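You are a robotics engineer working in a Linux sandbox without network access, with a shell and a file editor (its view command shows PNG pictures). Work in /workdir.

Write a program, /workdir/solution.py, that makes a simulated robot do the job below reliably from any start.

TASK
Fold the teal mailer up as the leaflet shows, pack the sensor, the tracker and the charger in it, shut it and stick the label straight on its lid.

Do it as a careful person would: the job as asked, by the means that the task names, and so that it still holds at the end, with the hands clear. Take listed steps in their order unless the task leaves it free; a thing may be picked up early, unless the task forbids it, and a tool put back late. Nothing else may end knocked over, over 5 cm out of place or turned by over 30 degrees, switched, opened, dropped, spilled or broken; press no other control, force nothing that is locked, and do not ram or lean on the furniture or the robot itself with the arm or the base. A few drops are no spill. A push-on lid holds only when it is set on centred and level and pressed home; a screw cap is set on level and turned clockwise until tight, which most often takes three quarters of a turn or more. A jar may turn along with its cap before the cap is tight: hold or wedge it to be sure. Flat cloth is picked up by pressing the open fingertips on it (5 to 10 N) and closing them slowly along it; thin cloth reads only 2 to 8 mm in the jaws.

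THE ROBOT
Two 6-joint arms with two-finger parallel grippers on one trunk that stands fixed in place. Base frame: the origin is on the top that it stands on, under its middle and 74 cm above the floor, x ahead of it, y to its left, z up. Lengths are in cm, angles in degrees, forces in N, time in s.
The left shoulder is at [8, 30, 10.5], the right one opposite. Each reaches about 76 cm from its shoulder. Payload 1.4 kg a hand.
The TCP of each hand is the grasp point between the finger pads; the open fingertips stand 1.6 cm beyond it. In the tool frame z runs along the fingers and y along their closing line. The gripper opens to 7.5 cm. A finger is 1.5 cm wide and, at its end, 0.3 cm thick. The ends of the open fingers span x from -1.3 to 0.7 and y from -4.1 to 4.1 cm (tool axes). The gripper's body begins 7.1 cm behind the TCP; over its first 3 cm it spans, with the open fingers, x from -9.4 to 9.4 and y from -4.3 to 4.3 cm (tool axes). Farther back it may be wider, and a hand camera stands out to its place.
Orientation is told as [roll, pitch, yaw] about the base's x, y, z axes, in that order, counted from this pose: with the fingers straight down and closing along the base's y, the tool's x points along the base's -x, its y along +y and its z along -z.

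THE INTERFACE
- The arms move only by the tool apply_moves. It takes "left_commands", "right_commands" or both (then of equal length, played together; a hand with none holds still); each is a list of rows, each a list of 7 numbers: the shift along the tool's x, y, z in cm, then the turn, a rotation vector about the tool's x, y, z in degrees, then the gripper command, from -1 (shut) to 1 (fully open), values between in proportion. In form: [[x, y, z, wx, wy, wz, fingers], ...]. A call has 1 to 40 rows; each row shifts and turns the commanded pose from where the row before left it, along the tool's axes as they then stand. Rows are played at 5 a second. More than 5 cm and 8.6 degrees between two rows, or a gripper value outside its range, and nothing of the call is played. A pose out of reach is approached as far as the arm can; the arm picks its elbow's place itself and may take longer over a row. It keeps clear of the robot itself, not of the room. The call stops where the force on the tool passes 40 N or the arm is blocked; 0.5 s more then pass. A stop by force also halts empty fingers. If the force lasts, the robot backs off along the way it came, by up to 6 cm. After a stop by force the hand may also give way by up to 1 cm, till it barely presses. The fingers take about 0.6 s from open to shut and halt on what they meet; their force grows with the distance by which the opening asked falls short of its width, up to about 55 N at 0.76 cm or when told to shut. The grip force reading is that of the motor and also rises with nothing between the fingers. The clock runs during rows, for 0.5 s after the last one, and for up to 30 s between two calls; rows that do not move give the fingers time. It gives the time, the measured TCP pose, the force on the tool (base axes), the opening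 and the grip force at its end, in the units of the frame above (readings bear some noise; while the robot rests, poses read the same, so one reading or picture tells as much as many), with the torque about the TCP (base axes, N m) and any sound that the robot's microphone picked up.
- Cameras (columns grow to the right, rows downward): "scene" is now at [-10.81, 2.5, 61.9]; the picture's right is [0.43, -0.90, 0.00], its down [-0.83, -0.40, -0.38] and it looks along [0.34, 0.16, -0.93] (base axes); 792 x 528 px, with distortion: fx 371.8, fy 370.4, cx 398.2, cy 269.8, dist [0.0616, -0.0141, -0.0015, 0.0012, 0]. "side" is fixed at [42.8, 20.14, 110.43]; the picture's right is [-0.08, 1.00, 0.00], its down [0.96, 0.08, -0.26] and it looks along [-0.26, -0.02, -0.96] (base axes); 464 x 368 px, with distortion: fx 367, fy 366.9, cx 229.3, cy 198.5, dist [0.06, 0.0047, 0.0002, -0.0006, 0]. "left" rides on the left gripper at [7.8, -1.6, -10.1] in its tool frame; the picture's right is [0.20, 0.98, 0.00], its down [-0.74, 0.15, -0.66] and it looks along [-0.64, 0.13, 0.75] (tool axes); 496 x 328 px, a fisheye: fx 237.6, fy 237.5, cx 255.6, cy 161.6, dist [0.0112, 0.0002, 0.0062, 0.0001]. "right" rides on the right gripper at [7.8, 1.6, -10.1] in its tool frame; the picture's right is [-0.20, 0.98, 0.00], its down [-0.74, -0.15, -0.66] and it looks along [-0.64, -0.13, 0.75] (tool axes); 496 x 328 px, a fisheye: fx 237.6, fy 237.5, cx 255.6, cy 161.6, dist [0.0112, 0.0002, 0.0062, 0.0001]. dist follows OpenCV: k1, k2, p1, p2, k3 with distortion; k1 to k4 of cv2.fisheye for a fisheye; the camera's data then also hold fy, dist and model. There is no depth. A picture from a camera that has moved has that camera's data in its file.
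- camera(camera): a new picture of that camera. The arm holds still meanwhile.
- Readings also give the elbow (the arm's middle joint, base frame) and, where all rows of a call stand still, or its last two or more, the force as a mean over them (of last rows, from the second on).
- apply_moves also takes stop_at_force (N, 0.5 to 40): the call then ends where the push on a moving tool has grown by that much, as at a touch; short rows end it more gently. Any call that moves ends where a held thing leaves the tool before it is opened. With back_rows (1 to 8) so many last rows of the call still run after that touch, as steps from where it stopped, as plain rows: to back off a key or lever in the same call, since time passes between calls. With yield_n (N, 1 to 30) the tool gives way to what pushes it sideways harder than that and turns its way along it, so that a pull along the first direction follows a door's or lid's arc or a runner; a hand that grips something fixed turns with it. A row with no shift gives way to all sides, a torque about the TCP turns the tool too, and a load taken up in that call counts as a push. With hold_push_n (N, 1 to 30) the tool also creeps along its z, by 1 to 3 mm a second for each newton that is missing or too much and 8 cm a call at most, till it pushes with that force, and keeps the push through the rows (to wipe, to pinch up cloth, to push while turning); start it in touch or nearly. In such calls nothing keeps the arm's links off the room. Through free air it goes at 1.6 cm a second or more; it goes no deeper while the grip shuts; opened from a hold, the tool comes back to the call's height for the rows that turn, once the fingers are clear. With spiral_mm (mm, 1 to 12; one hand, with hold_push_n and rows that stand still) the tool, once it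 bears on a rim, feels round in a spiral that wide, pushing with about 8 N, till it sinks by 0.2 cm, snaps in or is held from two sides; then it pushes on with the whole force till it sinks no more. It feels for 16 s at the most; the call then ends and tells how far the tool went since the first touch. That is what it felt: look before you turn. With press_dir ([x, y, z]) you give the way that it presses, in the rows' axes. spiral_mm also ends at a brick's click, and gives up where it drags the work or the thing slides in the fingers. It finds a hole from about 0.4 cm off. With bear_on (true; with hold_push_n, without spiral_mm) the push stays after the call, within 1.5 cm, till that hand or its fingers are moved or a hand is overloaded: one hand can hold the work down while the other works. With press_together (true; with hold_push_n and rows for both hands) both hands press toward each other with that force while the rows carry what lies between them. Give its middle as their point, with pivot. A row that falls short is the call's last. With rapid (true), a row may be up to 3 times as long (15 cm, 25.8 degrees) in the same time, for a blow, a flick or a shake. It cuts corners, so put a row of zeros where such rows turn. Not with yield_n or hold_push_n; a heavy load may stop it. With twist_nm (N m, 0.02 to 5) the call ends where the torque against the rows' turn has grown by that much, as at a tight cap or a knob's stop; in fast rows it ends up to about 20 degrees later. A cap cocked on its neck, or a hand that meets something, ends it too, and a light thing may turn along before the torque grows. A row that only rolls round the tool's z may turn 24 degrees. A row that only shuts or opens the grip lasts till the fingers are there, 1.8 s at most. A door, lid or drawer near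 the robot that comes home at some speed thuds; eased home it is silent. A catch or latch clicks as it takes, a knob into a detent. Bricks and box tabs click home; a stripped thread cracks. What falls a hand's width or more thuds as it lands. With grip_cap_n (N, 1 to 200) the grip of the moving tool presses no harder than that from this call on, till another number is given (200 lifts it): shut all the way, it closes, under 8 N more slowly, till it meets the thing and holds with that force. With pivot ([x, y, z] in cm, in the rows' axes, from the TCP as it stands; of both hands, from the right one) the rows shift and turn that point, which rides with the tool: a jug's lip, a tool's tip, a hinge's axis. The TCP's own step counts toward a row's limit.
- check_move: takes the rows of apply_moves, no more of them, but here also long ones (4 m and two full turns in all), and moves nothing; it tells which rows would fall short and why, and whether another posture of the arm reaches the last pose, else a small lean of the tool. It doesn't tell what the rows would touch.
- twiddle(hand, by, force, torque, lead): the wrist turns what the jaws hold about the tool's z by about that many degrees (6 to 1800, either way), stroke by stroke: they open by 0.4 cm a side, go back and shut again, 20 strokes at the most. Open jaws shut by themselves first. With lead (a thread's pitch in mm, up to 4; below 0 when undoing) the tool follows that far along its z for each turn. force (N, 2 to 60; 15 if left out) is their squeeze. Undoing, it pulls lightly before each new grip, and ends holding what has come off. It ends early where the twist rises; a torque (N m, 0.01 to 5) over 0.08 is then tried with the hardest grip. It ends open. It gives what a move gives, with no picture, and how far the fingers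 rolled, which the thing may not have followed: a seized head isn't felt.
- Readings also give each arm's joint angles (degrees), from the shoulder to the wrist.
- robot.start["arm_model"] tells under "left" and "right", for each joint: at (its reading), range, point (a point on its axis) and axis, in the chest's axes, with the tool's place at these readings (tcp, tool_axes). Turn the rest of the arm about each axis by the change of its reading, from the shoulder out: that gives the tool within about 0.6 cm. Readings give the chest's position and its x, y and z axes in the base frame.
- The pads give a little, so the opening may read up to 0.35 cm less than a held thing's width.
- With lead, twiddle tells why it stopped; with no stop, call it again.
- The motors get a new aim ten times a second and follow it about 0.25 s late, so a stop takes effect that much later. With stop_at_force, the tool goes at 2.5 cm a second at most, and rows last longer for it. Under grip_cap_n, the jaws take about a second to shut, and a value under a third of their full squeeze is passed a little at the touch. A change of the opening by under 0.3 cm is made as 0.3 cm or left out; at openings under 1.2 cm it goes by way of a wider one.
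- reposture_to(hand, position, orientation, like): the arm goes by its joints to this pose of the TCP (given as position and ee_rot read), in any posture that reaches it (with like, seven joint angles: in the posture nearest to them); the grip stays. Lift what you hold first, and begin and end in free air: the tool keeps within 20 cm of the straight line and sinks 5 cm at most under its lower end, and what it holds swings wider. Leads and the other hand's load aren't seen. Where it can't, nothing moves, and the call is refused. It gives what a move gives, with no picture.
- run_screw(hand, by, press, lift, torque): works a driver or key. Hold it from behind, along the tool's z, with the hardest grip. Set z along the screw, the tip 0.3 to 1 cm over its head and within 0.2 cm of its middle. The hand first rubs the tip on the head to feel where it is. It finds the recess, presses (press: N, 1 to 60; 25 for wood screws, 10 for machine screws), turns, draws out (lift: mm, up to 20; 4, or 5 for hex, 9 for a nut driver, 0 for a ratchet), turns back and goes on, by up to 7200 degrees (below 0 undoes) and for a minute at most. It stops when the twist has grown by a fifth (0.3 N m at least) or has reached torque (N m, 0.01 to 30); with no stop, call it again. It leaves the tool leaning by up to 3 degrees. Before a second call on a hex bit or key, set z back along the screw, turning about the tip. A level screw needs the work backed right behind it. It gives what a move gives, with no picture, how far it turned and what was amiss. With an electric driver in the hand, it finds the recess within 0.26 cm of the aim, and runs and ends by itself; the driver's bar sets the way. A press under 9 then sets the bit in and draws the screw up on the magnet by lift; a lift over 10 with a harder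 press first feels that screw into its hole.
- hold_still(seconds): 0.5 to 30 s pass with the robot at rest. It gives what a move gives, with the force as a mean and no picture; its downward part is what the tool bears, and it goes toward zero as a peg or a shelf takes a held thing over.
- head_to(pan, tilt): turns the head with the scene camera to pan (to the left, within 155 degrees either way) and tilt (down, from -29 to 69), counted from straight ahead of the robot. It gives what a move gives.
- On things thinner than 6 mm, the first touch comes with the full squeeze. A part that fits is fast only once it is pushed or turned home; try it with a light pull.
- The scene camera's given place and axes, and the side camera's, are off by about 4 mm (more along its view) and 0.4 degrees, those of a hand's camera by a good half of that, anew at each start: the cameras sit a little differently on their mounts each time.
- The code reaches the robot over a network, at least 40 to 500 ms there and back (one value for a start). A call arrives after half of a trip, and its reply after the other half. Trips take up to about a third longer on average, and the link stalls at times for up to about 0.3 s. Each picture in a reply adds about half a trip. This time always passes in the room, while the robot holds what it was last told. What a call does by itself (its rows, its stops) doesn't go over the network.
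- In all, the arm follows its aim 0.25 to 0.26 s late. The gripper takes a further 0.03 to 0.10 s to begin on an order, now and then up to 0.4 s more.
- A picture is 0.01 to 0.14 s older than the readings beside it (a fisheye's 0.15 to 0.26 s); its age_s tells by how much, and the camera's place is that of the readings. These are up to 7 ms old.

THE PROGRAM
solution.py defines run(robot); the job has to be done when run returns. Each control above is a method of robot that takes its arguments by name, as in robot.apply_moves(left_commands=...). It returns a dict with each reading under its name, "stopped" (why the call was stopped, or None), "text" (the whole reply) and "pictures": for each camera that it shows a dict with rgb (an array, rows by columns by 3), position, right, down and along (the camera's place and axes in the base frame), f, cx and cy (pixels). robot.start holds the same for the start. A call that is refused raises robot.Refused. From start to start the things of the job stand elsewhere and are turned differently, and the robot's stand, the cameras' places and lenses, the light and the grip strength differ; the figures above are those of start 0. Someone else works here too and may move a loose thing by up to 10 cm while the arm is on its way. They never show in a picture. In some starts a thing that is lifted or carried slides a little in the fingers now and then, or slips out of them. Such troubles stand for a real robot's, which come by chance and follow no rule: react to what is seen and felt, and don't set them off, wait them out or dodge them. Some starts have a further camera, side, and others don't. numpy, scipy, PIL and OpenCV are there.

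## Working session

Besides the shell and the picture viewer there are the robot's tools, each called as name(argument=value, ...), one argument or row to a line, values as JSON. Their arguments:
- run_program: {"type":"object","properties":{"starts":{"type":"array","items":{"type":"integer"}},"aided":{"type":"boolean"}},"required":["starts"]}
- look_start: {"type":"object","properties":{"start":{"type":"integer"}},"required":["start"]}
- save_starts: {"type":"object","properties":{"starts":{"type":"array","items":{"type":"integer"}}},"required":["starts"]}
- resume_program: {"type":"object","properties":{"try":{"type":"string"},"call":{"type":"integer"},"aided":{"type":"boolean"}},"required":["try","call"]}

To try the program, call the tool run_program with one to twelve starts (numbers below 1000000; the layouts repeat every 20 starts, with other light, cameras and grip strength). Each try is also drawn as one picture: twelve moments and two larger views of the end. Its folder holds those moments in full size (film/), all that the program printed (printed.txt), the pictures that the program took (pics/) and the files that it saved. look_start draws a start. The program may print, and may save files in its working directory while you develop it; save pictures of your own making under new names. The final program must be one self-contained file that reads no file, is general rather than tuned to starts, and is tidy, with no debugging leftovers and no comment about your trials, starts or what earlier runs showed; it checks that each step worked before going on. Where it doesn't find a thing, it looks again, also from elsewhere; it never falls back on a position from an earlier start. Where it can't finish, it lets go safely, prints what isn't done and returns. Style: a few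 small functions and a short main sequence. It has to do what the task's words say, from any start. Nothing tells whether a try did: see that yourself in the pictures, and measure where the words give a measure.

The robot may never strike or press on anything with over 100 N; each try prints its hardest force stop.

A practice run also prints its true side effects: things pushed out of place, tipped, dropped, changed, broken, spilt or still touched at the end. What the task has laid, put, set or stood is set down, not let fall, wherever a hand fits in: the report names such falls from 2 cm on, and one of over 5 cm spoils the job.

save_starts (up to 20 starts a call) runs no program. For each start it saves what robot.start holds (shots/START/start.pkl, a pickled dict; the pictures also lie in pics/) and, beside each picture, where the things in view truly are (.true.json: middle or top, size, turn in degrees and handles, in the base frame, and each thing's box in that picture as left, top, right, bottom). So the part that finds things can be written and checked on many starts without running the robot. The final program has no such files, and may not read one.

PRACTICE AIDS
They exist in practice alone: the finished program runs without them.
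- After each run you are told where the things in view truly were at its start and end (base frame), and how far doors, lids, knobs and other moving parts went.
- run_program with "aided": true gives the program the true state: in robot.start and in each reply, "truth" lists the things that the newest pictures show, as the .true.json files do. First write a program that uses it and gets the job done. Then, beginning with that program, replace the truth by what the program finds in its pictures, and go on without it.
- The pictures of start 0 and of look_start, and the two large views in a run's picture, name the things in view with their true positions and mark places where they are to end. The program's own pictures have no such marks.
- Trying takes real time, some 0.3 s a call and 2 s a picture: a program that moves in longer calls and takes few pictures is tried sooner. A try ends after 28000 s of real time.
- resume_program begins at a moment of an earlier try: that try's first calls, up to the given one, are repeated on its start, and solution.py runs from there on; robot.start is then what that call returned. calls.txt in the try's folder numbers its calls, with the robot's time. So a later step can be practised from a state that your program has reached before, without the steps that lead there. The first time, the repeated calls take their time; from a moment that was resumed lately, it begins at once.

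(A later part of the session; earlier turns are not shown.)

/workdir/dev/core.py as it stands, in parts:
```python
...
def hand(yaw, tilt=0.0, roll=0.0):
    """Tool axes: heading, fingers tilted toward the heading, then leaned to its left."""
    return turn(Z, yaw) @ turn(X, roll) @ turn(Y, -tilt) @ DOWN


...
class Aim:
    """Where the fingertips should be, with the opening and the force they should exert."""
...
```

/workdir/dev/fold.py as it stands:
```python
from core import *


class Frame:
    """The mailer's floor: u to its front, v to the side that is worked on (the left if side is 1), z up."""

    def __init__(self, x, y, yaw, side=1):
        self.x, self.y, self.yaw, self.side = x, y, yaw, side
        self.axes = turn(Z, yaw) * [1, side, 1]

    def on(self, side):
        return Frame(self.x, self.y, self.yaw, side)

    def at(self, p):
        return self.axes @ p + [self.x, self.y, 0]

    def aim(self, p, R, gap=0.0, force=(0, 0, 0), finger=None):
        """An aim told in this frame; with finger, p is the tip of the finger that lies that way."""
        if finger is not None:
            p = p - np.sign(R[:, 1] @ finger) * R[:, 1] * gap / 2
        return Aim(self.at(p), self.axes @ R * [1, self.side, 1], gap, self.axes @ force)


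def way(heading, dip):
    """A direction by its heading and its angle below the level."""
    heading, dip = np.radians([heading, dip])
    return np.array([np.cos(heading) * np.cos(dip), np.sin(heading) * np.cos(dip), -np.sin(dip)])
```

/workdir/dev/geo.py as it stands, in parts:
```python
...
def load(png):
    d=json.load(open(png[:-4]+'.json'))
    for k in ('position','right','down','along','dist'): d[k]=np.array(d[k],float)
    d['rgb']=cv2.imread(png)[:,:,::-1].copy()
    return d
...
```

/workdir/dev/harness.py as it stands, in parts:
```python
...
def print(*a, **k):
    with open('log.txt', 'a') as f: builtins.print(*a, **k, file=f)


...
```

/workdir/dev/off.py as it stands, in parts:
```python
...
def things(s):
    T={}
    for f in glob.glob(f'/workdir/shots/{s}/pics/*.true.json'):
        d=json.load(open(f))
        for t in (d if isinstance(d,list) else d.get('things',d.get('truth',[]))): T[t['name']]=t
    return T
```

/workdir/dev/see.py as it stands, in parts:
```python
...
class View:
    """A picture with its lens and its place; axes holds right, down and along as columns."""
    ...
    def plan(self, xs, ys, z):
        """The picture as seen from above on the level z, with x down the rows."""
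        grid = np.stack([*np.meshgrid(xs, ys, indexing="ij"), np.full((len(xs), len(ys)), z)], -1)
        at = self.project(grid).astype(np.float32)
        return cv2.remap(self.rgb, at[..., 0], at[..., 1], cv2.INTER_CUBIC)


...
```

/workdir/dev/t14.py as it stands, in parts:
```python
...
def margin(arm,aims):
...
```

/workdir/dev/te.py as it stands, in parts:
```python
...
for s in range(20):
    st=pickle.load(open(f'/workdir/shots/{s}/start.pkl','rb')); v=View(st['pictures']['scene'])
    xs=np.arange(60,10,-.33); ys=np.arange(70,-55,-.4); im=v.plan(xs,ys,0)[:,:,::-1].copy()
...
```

```bash
cd /workdir; cat dev/lid.py dev/pack.py dev/exp.py dev/harness.py
```

```text
from fold import *


def on_lid(opened, s, v, d=0.0):
    """A point s from the hinge and d under the lid, which stands open by that angle."""
    return np.array([-5.65, v, 6.45]) + s * way(0, -opened) + d * way(0, 90 - opened)


def pinch(job, arm, grip, gap=4.0, back=5.0):
    """Come along the fingers to this grip on a sheet of card and close on it."""
    job.travel({arm: grip.but(by=-back * grip.R[:, 2], gap=gap)}, then={arm: [grip.but(gap=gap)]}, rest=1)
    job.settle([arm], 0.3, 2)
    job.move({arm: grip}, rest=3)


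def front_hold(box):
    return box.aim((5.65, -4.5, 4.0), hand(90, 48))


def fold_wing(job, side):
    """Turn a wing nearly flat on the lid and hold it there, so that it springs back to square."""
    box, (worker, holder), opened = job.look().on(side), (job.left, job.right)[::side], job.opened()

    def wing(angle):
        along, out = way(0, -opened), turn(way(0, -opened), -angle) @ Y
        return box.aim(on_lid(opened, 6.0, 8.65) + 3.3 * out, pointing(-along - 0.8 * out, -out))

    pinch(job, holder, front_hold(box))
    pinch(job, worker, wing(0), 6); local(job, box, worker, holder); truth(job)
    for angles in ((20, 40, 60), (80, 100, 120), (138, 152)):
        job.move({worker: [wing(a) for a in angles]}, speed=8); local(job, box, worker); truth(job)
    job.take(job.robot.hold_still(seconds=11)); truth(job)
    job.move({worker: [wing(a) for a in (138, 120, 92)]}, speed=8); truth(job)
    job.move({worker: [wing(92).but(gap=2.5)] * 2 + [wing(92).but(by=box.axes @ (3.5 * way(0, 90 - opened)) - 2.5 * wing(92).R[:, 2], gap=2.5)]}); truth(job)
    job.lift(holder, gap=4, by=6)
    job.aside(worker, holder); truth(job)


def lower_lid(job):
    """Push the lid over from behind until it lies on the walls, and keep a finger on it."""
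    box, pusher, holder, opened = job.look(), job.left, job.right, job.opened()

    def behind(angle, s, push=0.0, off=0.5):
        R = pointing(way(25, np.interp(angle, [0, 75, 110], [50, 25, 12])), -Y)
        return box.aim(on_lid(angle, s, 0, -off), R, force=push * way(0, 90 - angle))

    pinch(job, holder, front_hold(box))
    job.travel({pusher: behind(opened, 8, off=9)}, then={pusher: [behind(opened, 8, off=4)]}); truth(job)
    job.move({pusher: [behind(opened, 8), behind(115, 9, 1), behind(95, 10, 2), behind(80, 10, 2)]}, speed=8, rest=25); local(job, box, pusher); truth(job)
    job.move({holder: [holder.aim.but(gap=2)] * 2 + [holder.aim.but(by=-6 * holder.aim.R[:, 2], gap=2), tuck_aim(box, 0, 0, off=9).but(by=box.axes @ (9, 0, 0))]}); truth(job)
    job.move({pusher: [behind(65, 8.8, 2), behind(45, 7.2, 2)]}, speed=6); local(job, box, pusher); truth(job)
    job.move({pusher: [behind(25, 6, 3), behind(0, 5.5, 4), behind(0, 5.5, 8, 0.2)]}, speed=6); local(job, box, pusher); truth(job)
    return box


def tuck_aim(box, opened, folded, push=0.0, lift=0.0, off=0.45):
    out, face = way(0, folded - opened), way(0, folded - opened - 90)
    R = pointing(way(168, np.interp(folded, [0, 90], [55, 30])), -Z)
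    return box.aim(on_lid(opened, 11.05, 0) + 3.8 * out + off * face, R, force=-push * face - lift * out)


def tuck_in(job, box):
    """Bend the tuck over the front wall, lift it across the wall's edge, and press the lid home."""
    holder, worker = job.left, job.right
    job.move({worker: tuck_aim(box, 0, 0, off=3)}); job.settle([worker])
    job.move({worker: [tuck_aim(box, 0, 0, 2), tuck_aim(box, 1, 20, 5), tuck_aim(box, 2, 38, 5)]}, speed=5); local(job, box, worker); truth(job)
    stop = box.aim((-6.3, 0, 5), pointing(way(0, 40), -Z), OPEN)
    job.move({holder: [holder.aim.but(force=(0, 0, 0)), stop.but(by=box.axes @ (2, 0, 5)), stop.but(by=box.axes @ (-1.5, 0, 3)), stop.but(by=box.axes @ (-1, 0, 0)), stop.but(force=box.axes @ (2.5, 0, 0))]}); local(job, box, holder); truth(job)
    drift = np.zeros(3)
    for knot in [(6, 58, 5, 2), (13, 74, 5.5, 2), (22, 87, 5.5, 2), (31, 97, 5.5, 1), (38, 105, 5.5), (38, 114, 5.5), (30, 110, 5.5, -1), (22, 103, 5, -1)]:
        drift = job.guide(worker, [tuck_aim(box, *knot)], 5, drift); local(job, box, worker); truth(job)
    job.move({worker: [tuck_aim(box, 22, 100), tuck_aim(box, 25, 100, off=3)], holder: [stop, stop.but(by=box.axes @ (-4, 0, 2))]}); truth(job)
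    press = box.aim((3.6, 0, 6.7), hand(170, 30))
    job.move({worker: [press.but(by=box.axes @ (4, 0, 6)), press.but(by=6 * Z), press.but(force=-5 * Z), press.but(force=-10 * Z)], holder: holder.aim.but(by=box.axes @ (-6, 0, 4))}, speed=8, rest=10); truth(job)
    job.lift(worker); truth(job)
    job.aside(worker, holder); truth(job)
from steps import *

SIZES = {"sensor": (7.0, 4.5, 1.8), "tracker": (6.2, 4.0, 1.7), "charger": (6.6, 4.4, 1.8)}


def grasps(name, upright):
    """Ways to take a thing in its own frame, the handiest first; upright ones suit the mailer."""
    length, width, _ = SIZES[name]
    ways = [(abs(skew) + abs(tilt - 20) / 3 + abs(roll) + 25 * (across > 0), hand(across + skew + flip, tilt, roll), across)
            for across, skews in ((0, (0, 12, -12)), (90, (0,))) for skew in skews for flip in (0, 180)
            for tilt in (20, 10, 0, -10, -20, 30, -30) for roll in (0, 10, -10)]
    for cost, R, across in sorted(ways, key=lambda way: way[0]):
        if (cost < 4 or not upright) and (length < 6.8 or not across):
            yield (0, 0, 0.5), R, OPEN if across else width + 2.4


def take(job, arm, name, upright=False):
    """Grasp a thing and lift it a little; tells the hand's axes in the thing's frame, or None."""
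    for _ in range(4):
        thing = job.find(name)
        grasp = next((grasp for grasp in grasps(name, upright) if arm.reaches([thing.aim(*grasp), thing.aim(*grasp).but(by=7 * Z)])), None)
        if grasp is None:
            return None
        job.travel({arm: thing.aim(*grasp).but(by=7 * Z)}, rest=2)
        closer = job.find(name, arm)
        if closer and np.hypot(closer.x - thing.x, closer.y - thing.y) < 2:
            aim = closer.aim(*grasp)
            job.move({arm: aim.but(by=2.5 * Z)}, speed=10, rest=1)
            job.settle([arm])
            job.move({arm: [aim, aim, aim.but(gap=0)]}, speed=8, rest=4); show(job, arm, tag=name)
            if arm.gap > 3.3:
                job.lift(arm, by=2.5)
                if arm.gap > 3.3:
                    return grasp[1]
            job.lift(arm, gap=OPEN)
        job.aside(arm)
    raise Stuck(f"the {name} could not be picked up")


def set_down(job, arm, aim, opening):
    job.move({arm: aim.but(by=1.5 * Z)}, speed=10, rest=1)
    job.settle([arm])
    job.move({arm: [aim, aim.but(force=-3 * Z)]}, speed=5, rest=1); show(job, arm, tag='down')
    loose = aim.but(gap=arm.gap + opening)
    job.move({arm: [loose] * 3 + [loose.but(by=-3 * aim.R[:, 2]), loose.but(by=5 * Z - 3 * aim.R[:, 2])]})


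def park(job, name, x, y):
    arm, spot = job.right, Frame(x, y, 90)
    R = take(job, arm, name)
    if R is None:
        raise Stuck(f"the {name} is out of reach")
    down, _ = first_reached(arm, ([aim, aim.but(by=3 * Z)] for by in (0, 180, 20, -20, 160, 200) for aim in [spot.aim((0, 0, 0.5), turn(Z, by) @ R)]))
    job.travel({arm: down.but(by=3 * Z)})
    set_down(job, arm, down, 1.6)


def clear_table(job):
    spots = [(job.edge - 4.3, -38.3), (job.edge - 11, -37), (job.edge - 4.3, -29.5)]
    for name, spot in zip(sorted(SIZES, key=lambda name: -job.find(name).x), spots):
        park(job, name, *spot)
    job.aside(job.right); job.picture('scene'); print({n: (TRUE[n]['centre'], TRUE[n]['yaw']) for n in SIZES})


def pack(job):
    arm, box = job.right, job.look()
    for name, v in (("sensor", 5.2), ("charger", -5.2), ("tracker", 0)):
        R = take(job, arm, name, upright=True)
        down = box.aim((-0.4, v, 0.8), hand(180, 20, -2.3 * v))
        job.lift(arm, by=6)
        job.move({arm: [down.but(by=8.5 * Z), down.but(by=-4 * down.R[:, 2])]})
        set_down(job, arm, down, 0.8)
        job.lift(arm, by=3)
        job.aside(arm); job.look()
        print({n: ((job.box.axes.T @ (TRUE[n]['centre'] - job.box.at((0, 0, 0)))).round(1), TRUE[n]['yaw'], TRUE[n]['tilt']) for n in SIZES if n in TRUE})

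class Job(Base):
    edge = 34.0
    hold = 4
    def look(s):
        truth(s, cameras=('side', 'scene')); t = TRUE['teal mailer']
        s.only = ('lid', 'tuck') if s.walled else None
        s.box = Frame(*t['centre'][:2], (t['yaw'] - 90 + 180) % 360 - 180)
        return s.box
    def opened(s): return 90 - TRUE.get('teal mailer lid', {'now': -44})['now']
    def find(s, name, arm=None):
        s.picture(arm.name if arm else 'scene')
        if name not in [t['name'] for t in s.shot['truth']]: print('  not in view', name, arm and arm.name)
        t = TRUE[name]
        return Frame(*t['centre'][:2], t['yaw'] % 180)


def creep(job):
    box, pusher, holder, opened = job.look(), job.left, job.right, job.opened()
    def behind(angle, s, push=0.0, off=0.5):
        R = pointing(way(25, np.interp(angle, [0, 75, 110], [50, 25, 12])), -Y)
        return box.aim(on_lid(angle, s, 0, -off), R, force=push * way(0, 90 - angle))
    pinch(job, holder, front_hold(box))
    job.travel({pusher: behind(opened, 8, off=9)}, then={pusher: [behind(opened, 8, off=4)]}); truth(job)
    for angle, secs in ((105, 0.5), (105, 3), (105, 8), (88, 8)):
        job.move({pusher: [behind(opened, 8), behind(120, 9, 1), behind(angle, 10, 2)]}, speed=10); truth(job, 'held')
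        job.take(job.robot.hold_still(seconds=secs))
        job.move({pusher: [behind(120, 9), behind(opened, 8, off=2)]}, speed=20); truth(job, f'free {angle} {secs}')
    job.take(job.robot.hold_still(seconds=5)); truth(job, 'later')
    job.move({holder: [holder.aim.but(gap=2)] * 2 + [holder.aim.but(by=-6 * holder.aim.R[:, 2], gap=2)]})
    job.aside(holder, pusher)


STEPS = [survey, clear_table, drag, raise_front, turn_round, raise_back, ears(1), ears(-1), to_edge, side(1), side(-1), wing(-1), wing(1), across, pack, creep]; LAST = 16

import os, pickle, time
np.set_printoptions(precision=2, suppress=True, linewidth=220)
TRUE = {}
import builtins
def print(*a, **k):
    with open('log.txt', 'a') as f: builtins.print(*a, **k, file=f)


USUAL = ('text', 'clock', 'chest position', 'chest axes', 'head pan, tilt', 'pictures', 'truth')


class Counting:
    """Dev only: counts the calls, and keeps the truth and readings beside each picture."""
    def __init__(s, robot, n=0): s.robot, s.n, s.start, s.Refused, s.log, s.last = robot, n, robot.start, robot.Refused, [], robot.start
    def __getattr__(s, name):
        def call(**k):
            s.n += 1
            r = getattr(s.robot, name)(**k)
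            if 'truth' in r: TRUE.update({t['name']: t for t in r['truth']})
            if name == 'camera':
                s.log.append((s.n, k['camera'], r.get('truth'), s.last.get('left_joint angles'), s.last.get('right_joint angles')))
            elif name != 'check_move':
                s.last = r
                odd = [f'{k[:26]}: {str(v)[:70]}' for k, v in r.items() if k not in USUAL and not k.startswith(('left_', 'right_')) and 'allow' not in k and not k.startswith('stopped in') and v]
                if odd: print('     !', s.n, r['clock'], *odd)
            return r
        return call


def show(rig, *arms, tag=''):
    for a in arms:
        p, R = a.pose()
        print(rig.robot.n, rig.reply['clock'], tag, a.name[0], 'aim', a.aim.p.round(1), 'err', (p - a.aim.p).round(1), np.degrees(turn_of(R @ a.aim.R.T)).round(), 'F', a.force.round(), 'w', a.gap)


def local(rig, box, *arms):
    for a in arms:
        at = lambda p: (box.axes.T @ (p - box.at((0, 0, 0)))).round(1)
        p, R = a.pose()
        print(rig.robot.n, rig.reply['clock'], a.name[0], 'aim', at(a.aim.p), 'is', at(p), 'rot', round(np.degrees(np.linalg.norm(turn_of(R @ a.aim.R.T)))), 'F', (box.axes.T @ a.force).round(), 'w', a.gap)


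SHORT = {'right': '+', 'left': '-', 'wall top': 'top', 'wall': '', 'flap': '', 'front ear': 'fe', 'back ear': 'be', 'lid wing': 'wing', ' ': ''}
def truth(rig, tag='', cameras=('side',)):
    seen = {}
    if not getattr(rig, 'has_side', False): cameras = ('scene',)
    for c in cameras:
        if c != 'side' or getattr(rig, 'has_side', False):
            rig.picture(c); seen.update({t['name']: t for t in rig.shot.get('truth', [])})
    out = []
    for n, t in seen.items():
        if n == 'teal mailer': out.insert(0, f"box {t['centre']} {t['yaw'] - 90:.0f} tilt {t['tilt']}")
        elif getattr(rig, 'only', None) and not any(w in n for w in rig.only): continue
        elif n.startswith('teal') and abs(t.get('now', 0)) > 1.5:
            n = n[12:]
            for a, b in SHORT.items(): n = n.replace(a, b)
            out.append(f"{n} {t['now']:.0f}")
    print('  T', rig.robot.n, tag, *sorted(out, key=lambda s: not s.startswith('box')), sep=' ')


def mark(start):
    return (start['clock'], tuple(start['left_joint angles']), tuple(start['right_joint angles']))


def run(robot):
    state = None
    if robot.start['clock'] > 0:
        import glob
        for path in sorted(glob.glob('/workdir/runs/*/ck_*.mark'), reverse=True):
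            if open(path).read() == repr(mark(robot.start)):
                state = pickle.load(open(path[:-5] + '.pkl', 'rb')); print('resumed', path); break
    if state is None:
        robot = Counting(robot); job = Job(robot); done = 0
        job.has_side = 'side' in robot.start['pictures']
    else:
        done, n, fields, arms = state
        robot = Counting(robot, n); job = Job.__new__(Job); job.__dict__.update(thaw(fields, job)); job.robot = robot
    try:
        for k, step in list(enumerate(STEPS))[done:LAST]:
            t0 = time.process_time()
            step(job)
            job.take(robot.hold_still(seconds=0.5))
            pickle.dump((k + 1, robot.n, freeze({a: b for a, b in job.__dict__.items() if a not in ('robot', 'shot')}), None), open(f'ck_{k + 1}.pkl', 'wb'))
            open(f'ck_{k + 1}.mark', 'w').write(repr(mark(job.reply)))
            print(f'== {k + 1} {getattr(step, "__name__", "")} call {robot.n} t {job.reply["clock"]} cpu {time.process_time() - t0:.0f}')
    except Stuck as why:
        print('STUCK', why)
    finally:
        pickle.dump(robot.log, open('log.pkl', 'wb'))


def freeze(x):
    if isinstance(x, dict): return {k: freeze(v) for k, v in x.items()}
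    if isinstance(x, (list, tuple)): return type(x)(freeze(v) for v in x)
    if type(x).__name__ in globals() and hasattr(x, '__dict__'): return {'__class__': type(x).__name__, **freeze(x.__dict__)}
    return x


def thaw(x, job):
    if isinstance(x, dict):
        x = {k: thaw(v, job) for k, v in x.items()}
        if '__class__' in x:
            c = globals()[x.pop('__class__')]; o = c.__new__(c); o.__dict__.update(x); return o
        return x
    if isinstance(x, (list, tuple)): return type(x)(thaw(v, job) for v in x)
    return x
```

```bash
cd /workdir; cat dev/see.py; cat dev/t14.py; cat dev/off.py; cat dev/t17.py; cat dev/pr.sh
```

```text
from core import *

HALF_OUTLINE = [(11.93, 0), (11.93, 9.48), (11.75, 9.6), (11.7, 12.2), (10.25, 14.6), (5.65, 14.6), (5.65, 16.12),
                (5.35, 16.3), (5.05, 23.0), (-5.05, 23.0), (-5.35, 16.3), (-5.65, 16.12), (-5.65, 14.6),
                (-10.25, 14.6), (-11.7, 12.2), (-11.75, 9.6), (-11.95, 8.9), (-12.3, 9.6), (-13.0, 11.0),
                (-14.6, 12.6), (-16.9, 14.1), (-20.4, 14.1), (-22.2, 8.8), (-23.0, 8.65), (-23.0, 8.3),
                (-26.6, 8.3), (-27.6, 8.0), (-28.35, 7.3), (-28.65, 6.3), (-28.65, 0)]


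class View:
    """A picture with its lens and its place; axes holds right, down and along as columns."""

    def __init__(self, picture):
        self.rgb = picture["rgb"]
        self.place = np.array(picture["position"], float)
        self.axes = np.array([picture["right"], picture["down"], picture["along"]], float).T
        self.K = np.array([[picture["f"], 0, picture["cx"]], [0, picture["fy"], picture["cy"]], [0, 0, 1]])
        self.dist, self.fisheye = np.array(picture["dist"], float), picture["model"] == "fisheye"

    def project(self, points):
        x, y, z = np.moveaxis((np.asarray(points, float) - self.place) @ self.axes, -1, 0)
        k = self.dist
        if self.fisheye:
            r = np.hypot(x, y) + 1e-9
            t = np.minimum(np.arctan2(r, z), 1.7)
            scale = t * (1 + k[0] * t ** 2 + k[1] * t ** 4 + k[2] * t ** 6 + k[3] * t ** 8) / r
            u, v = x * scale, y * scale
        else:
            x, y = x / np.maximum(z, 1e-3), y / np.maximum(z, 1e-3)
            r = np.minimum(x * x + y * y, 2.5)
            scale = 1 + k[0] * r + k[1] * r ** 2 + k[4] * r ** 3
            u = x * scale + 2 * k[2] * x * y + k[3] * (r + 2 * x * x)
            v = y * scale + k[2] * (r + 2 * y * y) + 2 * k[3] * x * y
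        return np.stack([self.K[0, 0] * u + self.K[0, 2], self.K[1, 1] * v + self.K[1, 2]], -1)

    def rays(self, pixels):
        """Directions in the camera's own axes."""
        undo = cv2.fisheye.undistortPoints if self.fisheye else cv2.undistortPoints
        flat = undo(np.asarray(pixels, float).reshape(-1, 1, 2), self.K, self.dist).reshape(-1, 2)
        rays = np.c_[flat, np.ones(len(flat))]
        return rays / np.linalg.norm(rays, axis=1, keepdims=True)

    def plan(self, xs, ys, z):
        """The picture as seen from above on the level z, with x down the rows."""
        grid = np.stack([*np.meshgrid(xs, ys, indexing="ij"), np.full((len(xs), len(ys)), z)], -1)
        at = self.project(grid).astype(np.float32)
        return cv2.remap(self.rgb, at[..., 0], at[..., 1], cv2.INTER_CUBIC)


def tealness(rgb):
    r, g, b = np.moveaxis(cv2.GaussianBlur(rgb.astype(np.float32), (0, 0), 0.7), -1, 0)
    return np.minimum(g, b + 0.15 * g) - r


def card_border(view):
    """Pixels where the teal card ends against something that is not the dark robot."""
    teal, level = tealness(view.rgb), view.rgb.max(2).astype(np.float32)
    sure = cv2.morphologyEx(((teal > 0.25 * level) & (teal > 14)).astype(np.uint8), cv2.MORPH_OPEN, np.ones((3, 3)))
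    count, labels, stats, _ = cv2.connectedComponentsWithStats(sure)
    big = np.isin(labels, 1 + np.nonzero(stats[1:, 4] > 0.2 * stats[1:, 4].max(initial=1))[0]).astype(np.uint8)
    contours = cv2.findContours(big, cv2.RETR_EXTERNAL, cv2.CHAIN_APPROX_NONE)[0]
    pixels = np.vstack([np.zeros((0, 2))] + [c[::3, 0] for c in contours])
    slope = np.gradient(cv2.GaussianBlur(big.astype(np.float32), (0, 0), 2))
    out = -np.stack([map_coordinates(s, pixels.T[::-1], order=1) for s in slope[::-1]], -1)
    out /= np.linalg.norm(out, axis=1, keepdims=True) + 1e-9
    offsets = np.arange(-4, 6.01, 0.5)
    line = (pixels[:, None] + offsets[:, None] * out[:, None]).T[::-1]
    profile, light = (map_coordinates(image, line, order=1, cval=np.nan).T for image in (teal, level))
    inner, outer = profile[:, :2].mean(1), profile[:, -3:].mean(1)
    share = np.clip((profile - outer[:, None]) / (inner - outer + 1e-9)[:, None], 0, 1)
    good = (outer < 0.3 * inner) & (light[:, -3:].mean(1) > 0.55 * light[:, :2].mean(1))
    return (pixels + out * (offsets[0] - 0.25 + 0.5 * share.sum(1))[:, None])[good]


def outline_field():
    """Signed distance to the flat blank's outline, 20 cells a centimetre, from u = -40 and v = 0."""
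    inside = np.zeros((1300, 700), np.uint8)
    corners = (np.array(HALF_OUTLINE)[:, ::-1] + [0, 40]) * 20
    cv2.fillPoly(inside, [np.round(corners * 16).astype(np.int32)], 1, shift=4)
    out, within = (cv2.distanceTransform(mask, cv2.DIST_L2, 0) for mask in (1 - inside, inside))
    return cv2.GaussianBlur((out - within + inside - 0.5).astype(float) / 20, (0, 0), 1)


OUTLINE = outline_field()


def off_outline(place, axes, rays, pose):
    """By what angle each ray misses the outline of the flat blank that lies at pose (x, y, yaw)."""
    rays = rays @ axes.T
    reach = (0.25 - place[2]) / np.minimum(rays[:, 2], -0.05)
    u, v, _ = ((place + rays * reach[:, None] - [pose[0], pose[1], 0]) @ turn(Z, pose[2])).T
    miss = map_coordinates(OUTLINE, [(u + 40) * 20, np.abs(v) * 20], order=1, mode="nearest")
    return miss / reach * np.sqrt(np.maximum(-rays[:, 2], 0.05))


def find_flat(view):
    """Pose of the flat blank by search over the table."""
    rays = view.rays(card_border(view))
    down = rays @ view.axes.T
    spots = view.place + down * (-view.place[2] / down[:, 2:])
    rays = rays[spots[:, 0] > -12]
    if len(rays) < 60:
        return None
    middle = np.median(spots[spots[:, 0] > -12], 0)
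    fits = [least_squares(lambda pose: off_outline(view.place, view.axes, rays, pose) * 60,
                          [*(middle + turn(Z, yaw) @ [4, 0, 0])[:2], yaw], loss="cauchy", f_scale=0.7, x_scale=[1, 1, 3])
            for yaw in range(-75, 76, 15)]
    best = min(fits, key=lambda fit: fit.cost)
    return best.x if np.mean(np.abs(best.fun) < 0.5) > 0.5 else None


def robust_fit(misses, first, spread, widths, trust=0.2):
    """Gauss-Newton steps that heed only misses of about each width, and keep near the first guess."""
    x = np.array(first, float)
    for width in widths:
        miss = misses(x)
        slopes = np.stack([(misses(x + step) - miss) * 500 for step in np.diag(spread) / 500], 1)
        weights = trust / min(width, 2 * widths[-1]) ** 2 / (1 + (miss / width) ** 2) ** 2
        normal = slopes.T @ (slopes * weights[:, None]) + np.eye(len(x))
        x -= spread * np.linalg.solve(normal, slopes.T @ (weights * miss) + (x - first) / spread)
    return x


def shifted(place, axes, error):
    return place + axes @ error[:3], axes @ spin(np.radians(error[3:]))


def adjust(arm, errors):
    """Take on an arm's errors: joint zeros, camera mount and what is left of its base's shift."""
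    arm.zero, arm.mount = np.radians(errors[:6]), errors[6:12]
    (p0, R0, _), (p, R, _) = arm.forward(arm.home), arm.forward(arm.home + arm.zero)
    arm.base = errors[12:] + (p0 - R0 @ TIP) - (p - R @ TIP)


def hand_camera(arm, view, q):
    """Where a hand's camera truly was when the joints read q."""
    (p0, R0, _), (p, R, _) = arm.forward(q), arm.forward(q + arm.zero + arm.sag(q))
    return shifted(p + arm.base + R @ R0.T @ (view.place - p0), R @ R0.T @ view.axes, arm.mount)


def calibrate(arms, scene, shots, pose):
    """Fit the errors of both arms and of the scene camera to pictures of the flat blank."""
    rays = [view.rays(card_border(view)) for view in [scene] + [view for _, view, _ in shots]]
    spread = np.r_[[9.0] * 3, [0.35] * 6, ([0.3] * 3 + [3.0] * 3 + [0.2] * 6 + [0.2] * 3) * 2]

    def misses(x):
        for arm, errors in zip(arms, x[9:].reshape(2, -1)):
            adjust(arm, errors)
        cameras = [shifted(scene.place, scene.axes, x[3:9])] + [hand_camera(*shot) for shot in shots]
        return np.concatenate([off_outline(*camera, r, x[:3]) for camera, r in zip(cameras, rays)])

    x = robust_fit(misses, np.r_[pose, np.zeros(36)], spread, np.geomspace(0.07, 0.003, 24))
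    return x, misses(x)
from off import *
from lid import on_lid
def margin(arm,aims):
    m=99; q=None
    for a in aims:
        q,e=arm.posture(a) if q is None else arm.inverse(a.p,a.R,q,1)
        if e>.1: return -1
        hull=a.p+HULL@a.R.T
        mast, sh = (np.linalg.norm((hull - post)[:, :2], axis=1).min() for post in (0, arm.points[0]))
        if hull[:,2].min()<.7 or mast<6 or sh<9: return -2
        d=np.degrees(q); lim=np.degrees(arm.limits)
        m=min(m,(d-lim[:,0]).min(),(lim[:,1]-d).min(),d[4]-10,170-d[4],172-d[2])
    return round(m)
def path(box,opened,h0,h1,d0,d1):
    out=[]
    for angle,radius in ((-25,8),(-25,4.2),(15,4.2),(60,4.2),(110,4.2),(170,4.2)):
        cos, sin = np.cos(np.radians(angle)), np.sin(np.radians(angle))
        lid = opened - np.interp(angle, [-20, 15, 90, 170], [0, 12, 0, opened - 180])
        R = pointing(way(np.interp(angle, [40, 150], [h0, h1]), np.interp(angle, [30, 150], [d0, d1])), Z)
        out.append(box.aim(on_lid(lid, 5.8, 8.65 + radius * cos, radius * sin), R))
    return out
if __name__=='__main__':
  for arm,side in ((L,1),(L,-1)):
    print(arm.name,side)
    for yaw in (range(60,-76,-15) if side>0 else range(-60,-211,-15)):
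        row=[]
        for x,y in ((31,8),(31,0),(31,-8),(25,0),(25,-8)):
            b=Frame(x,y,yaw).on(side)
            row.append(max((margin(arm,path(b,137,h0,h1,d0,60)),h0,h1,d0) for h0,h1,d0 in ((-60,-72,25),(-45,-70,35),(-80,-90,22),(-100,-120,10),(-110,-130,5),(-40,-40,40))))
        print(yaw,*row)
import pickle,sys,json,glob
sys.path.insert(0,'/workdir/dev')
from core import *
from fold import *
np.set_printoptions(precision=2,suppress=True,linewidth=200)
ST=pickle.load(open('/workdir/shots/11/start.pkl','rb'))
L,R=Arm(ST,'left'),Arm(ST,'right')
def ik(arm,aim):
    q,e=arm.posture(aim); return np.degrees(q).round().astype(int),round(e,2)
def things(s):
    T={}
    for f in glob.glob(f'/workdir/shots/{s}/pics/*.true.json'):
        d=json.load(open(f))
        for t in (d if isinstance(d,list) else d.get('things',d.get('truth',[]))): T[t['name']]=t
    return T
from t14 import *
for s in range(20):
    T=things(s); row=[]
    for n in ('tracker','charger'):
        x,y,_=T[n]['centre']; yaw=T[n]['yaw']
        ok=[(abs(d)+abs(t-5)*.4+abs(r),d,f,t,r,m) for d in (0,-12,12,-24,24) for f in (0,180) for t in (-25,-15,-5,5,15,25) for r in (0,-12,12) if (m:=margin(R,[Aim((x,y,z),hand(yaw+d+f,t,r)) for z in (0.5,6)]))>5]
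        row.append(f"{n[0]} ({x:4.0f},{y:4.0f},{yaw:4.0f}) n={len(ok)} {min(ok)[1:] if ok else None}")
    print(s,*row,sep=' | ')
#!/bin/bash
for f in /workdir/runs/$1_start*/log.txt; do echo "## $f"; tail -n ${2:-60} $f | cut -c1-220; done
```

```bash
cd /workdir/dev; cat > t18.py <<'E'
from off import *
from see import View
import cv2
tiles=[]
for s in range(20):
    st=pickle.load(open(f'/workdir/shots/{s}/start.pkl','rb'))
    v=View(st['pictures']['scene'])
    im=v.plan(np.arange(45,-25,-.4),np.arange(75,-60,-.4),0)
    im=im.copy()
    for y in (-45,0,60): cv2.line(im,(int((75-y)/.4),0),(int((75-y)/.4),8),(255,0,0),1)
    cv2.putText(im,str(s),(2,14),0,.5,(255,255,0),1)
    tiles.append(im)
M=np.vstack([np.hstack(tiles[i:i+4]) for i in range(0,20,4)])
cv2.imwrite('/workdir/view/plans.png',M[...,::-1]); print(M.shape)
for s in (0,5,11): print([ (n,t.get('centre') or t.get('top'),t.get('size')) for n,t in things(s).items() if not n.startswith('teal')])
E
python3 t18.py
```

```text
(875, 1352, 3)
[('sensor', [25.2, -16.8, 0.9], [7.0, 4.5, 1.8]), ('tracker', [16.4, -14.7, 0.9], [6.2, 4.0, 1.7]), ('charger', [8.1, -13.4, 0.9], [6.6, 4.4, 1.8]), ('label', [14.0, 58.0, 7.5], [6.0, 8.5, 0.0])]
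[('sensor', [22.9, -8.3, 0.9], [7.0, 4.5, 1.8]), ('tracker', [13.7, -9.1, 0.9], [6.2, 4.0, 1.7]), ('charger', [3.3, -13.0, 0.9], [6.6, 4.4, 1.8]), ('label', [5.5, 50.1, 7.5], [6.0, 8.5, 0.0])]
[('sensor', [24.7, -21.1, 0.9], [7.0, 4.5, 1.8]), ('tracker', [13.4, -19.8, 0.9], [6.2, 4.0, 1.7]), ('charger', [1.3, -14.4, 0.9], [6.6, 4.4, 1.8]), ('label', [13.2, 53.2, 7.5], [6.0, 8.5, 0.0])]
```

View /workdir/view/plans.png

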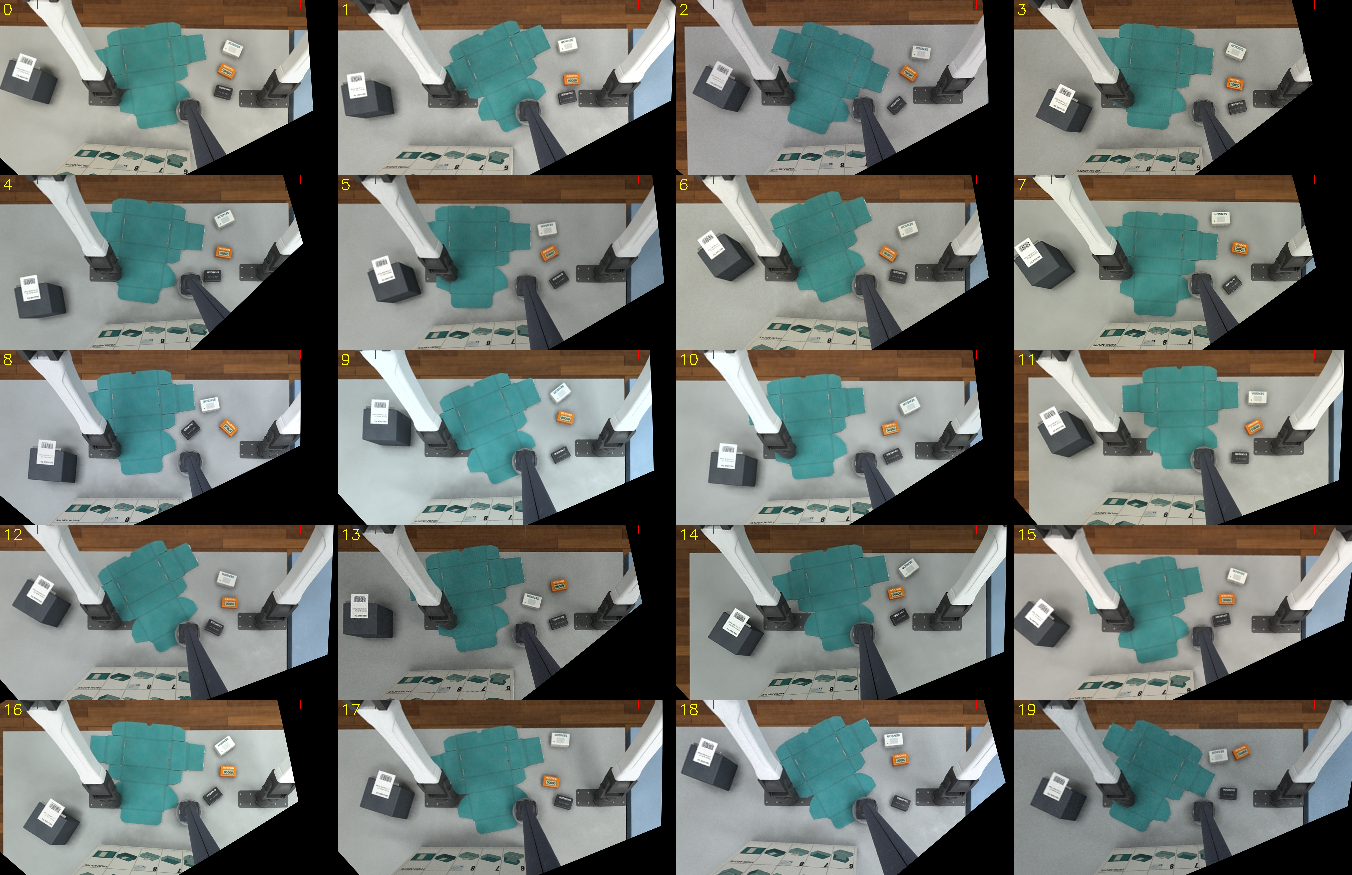

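```bash
cd /workdir/dev; cat > t19.py <<'E'
from t14 import *
for y in (-8,-12,-16,-20,-24,-28,-32,-36):
    row=[]
    for x in (-8,-3,2,7,12,17,21,25,29):
        ms=[(margin(R,[Aim((x,y,z),hand(h,20)) for z in (0.5,7)]),h) for h in range(-180,180,20)]
        good=[h for m,h in ms if m>8]
        row.append(('%d..%d'%(good[0],good[-1]) + ('*' if len(good)!=(good[-1]-good[0])//20+1 else '') if good else '-').center(11))
    print(y,*row)
E
python3 t19.py
```

```text
-8   120..160       -           -         40..60     20..160*     0..160     -40..140    -40..140    -60..140 
-12  -180..160*  -180..160*  -180..160*  -180..160*   0..160*    -40..160*    -40..140    -60..140    -60..140 
-16  -180..80*   -180..60*   -180..160*  -180..160*  -20..160*   -40..140*   -40..140*    -60..120    -60..120 
-20  -160..100*  -140..40*       -           -           -       -40..140*   -60..120*   -60..120*    -80..120 
-24  -140..100*      -           -           -           -           -       -60..120*   -80..100*    -80..100 
-28  -120..-100      -           -           -           -           -       -80..100*   -80..100*    -80..100 
-32      -           -           -           -           -           -       -100..80*   -100..80*    -100..80 
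-36      -           -           -           -           -           -       -120..60*   -100..80*    -100..80 
```

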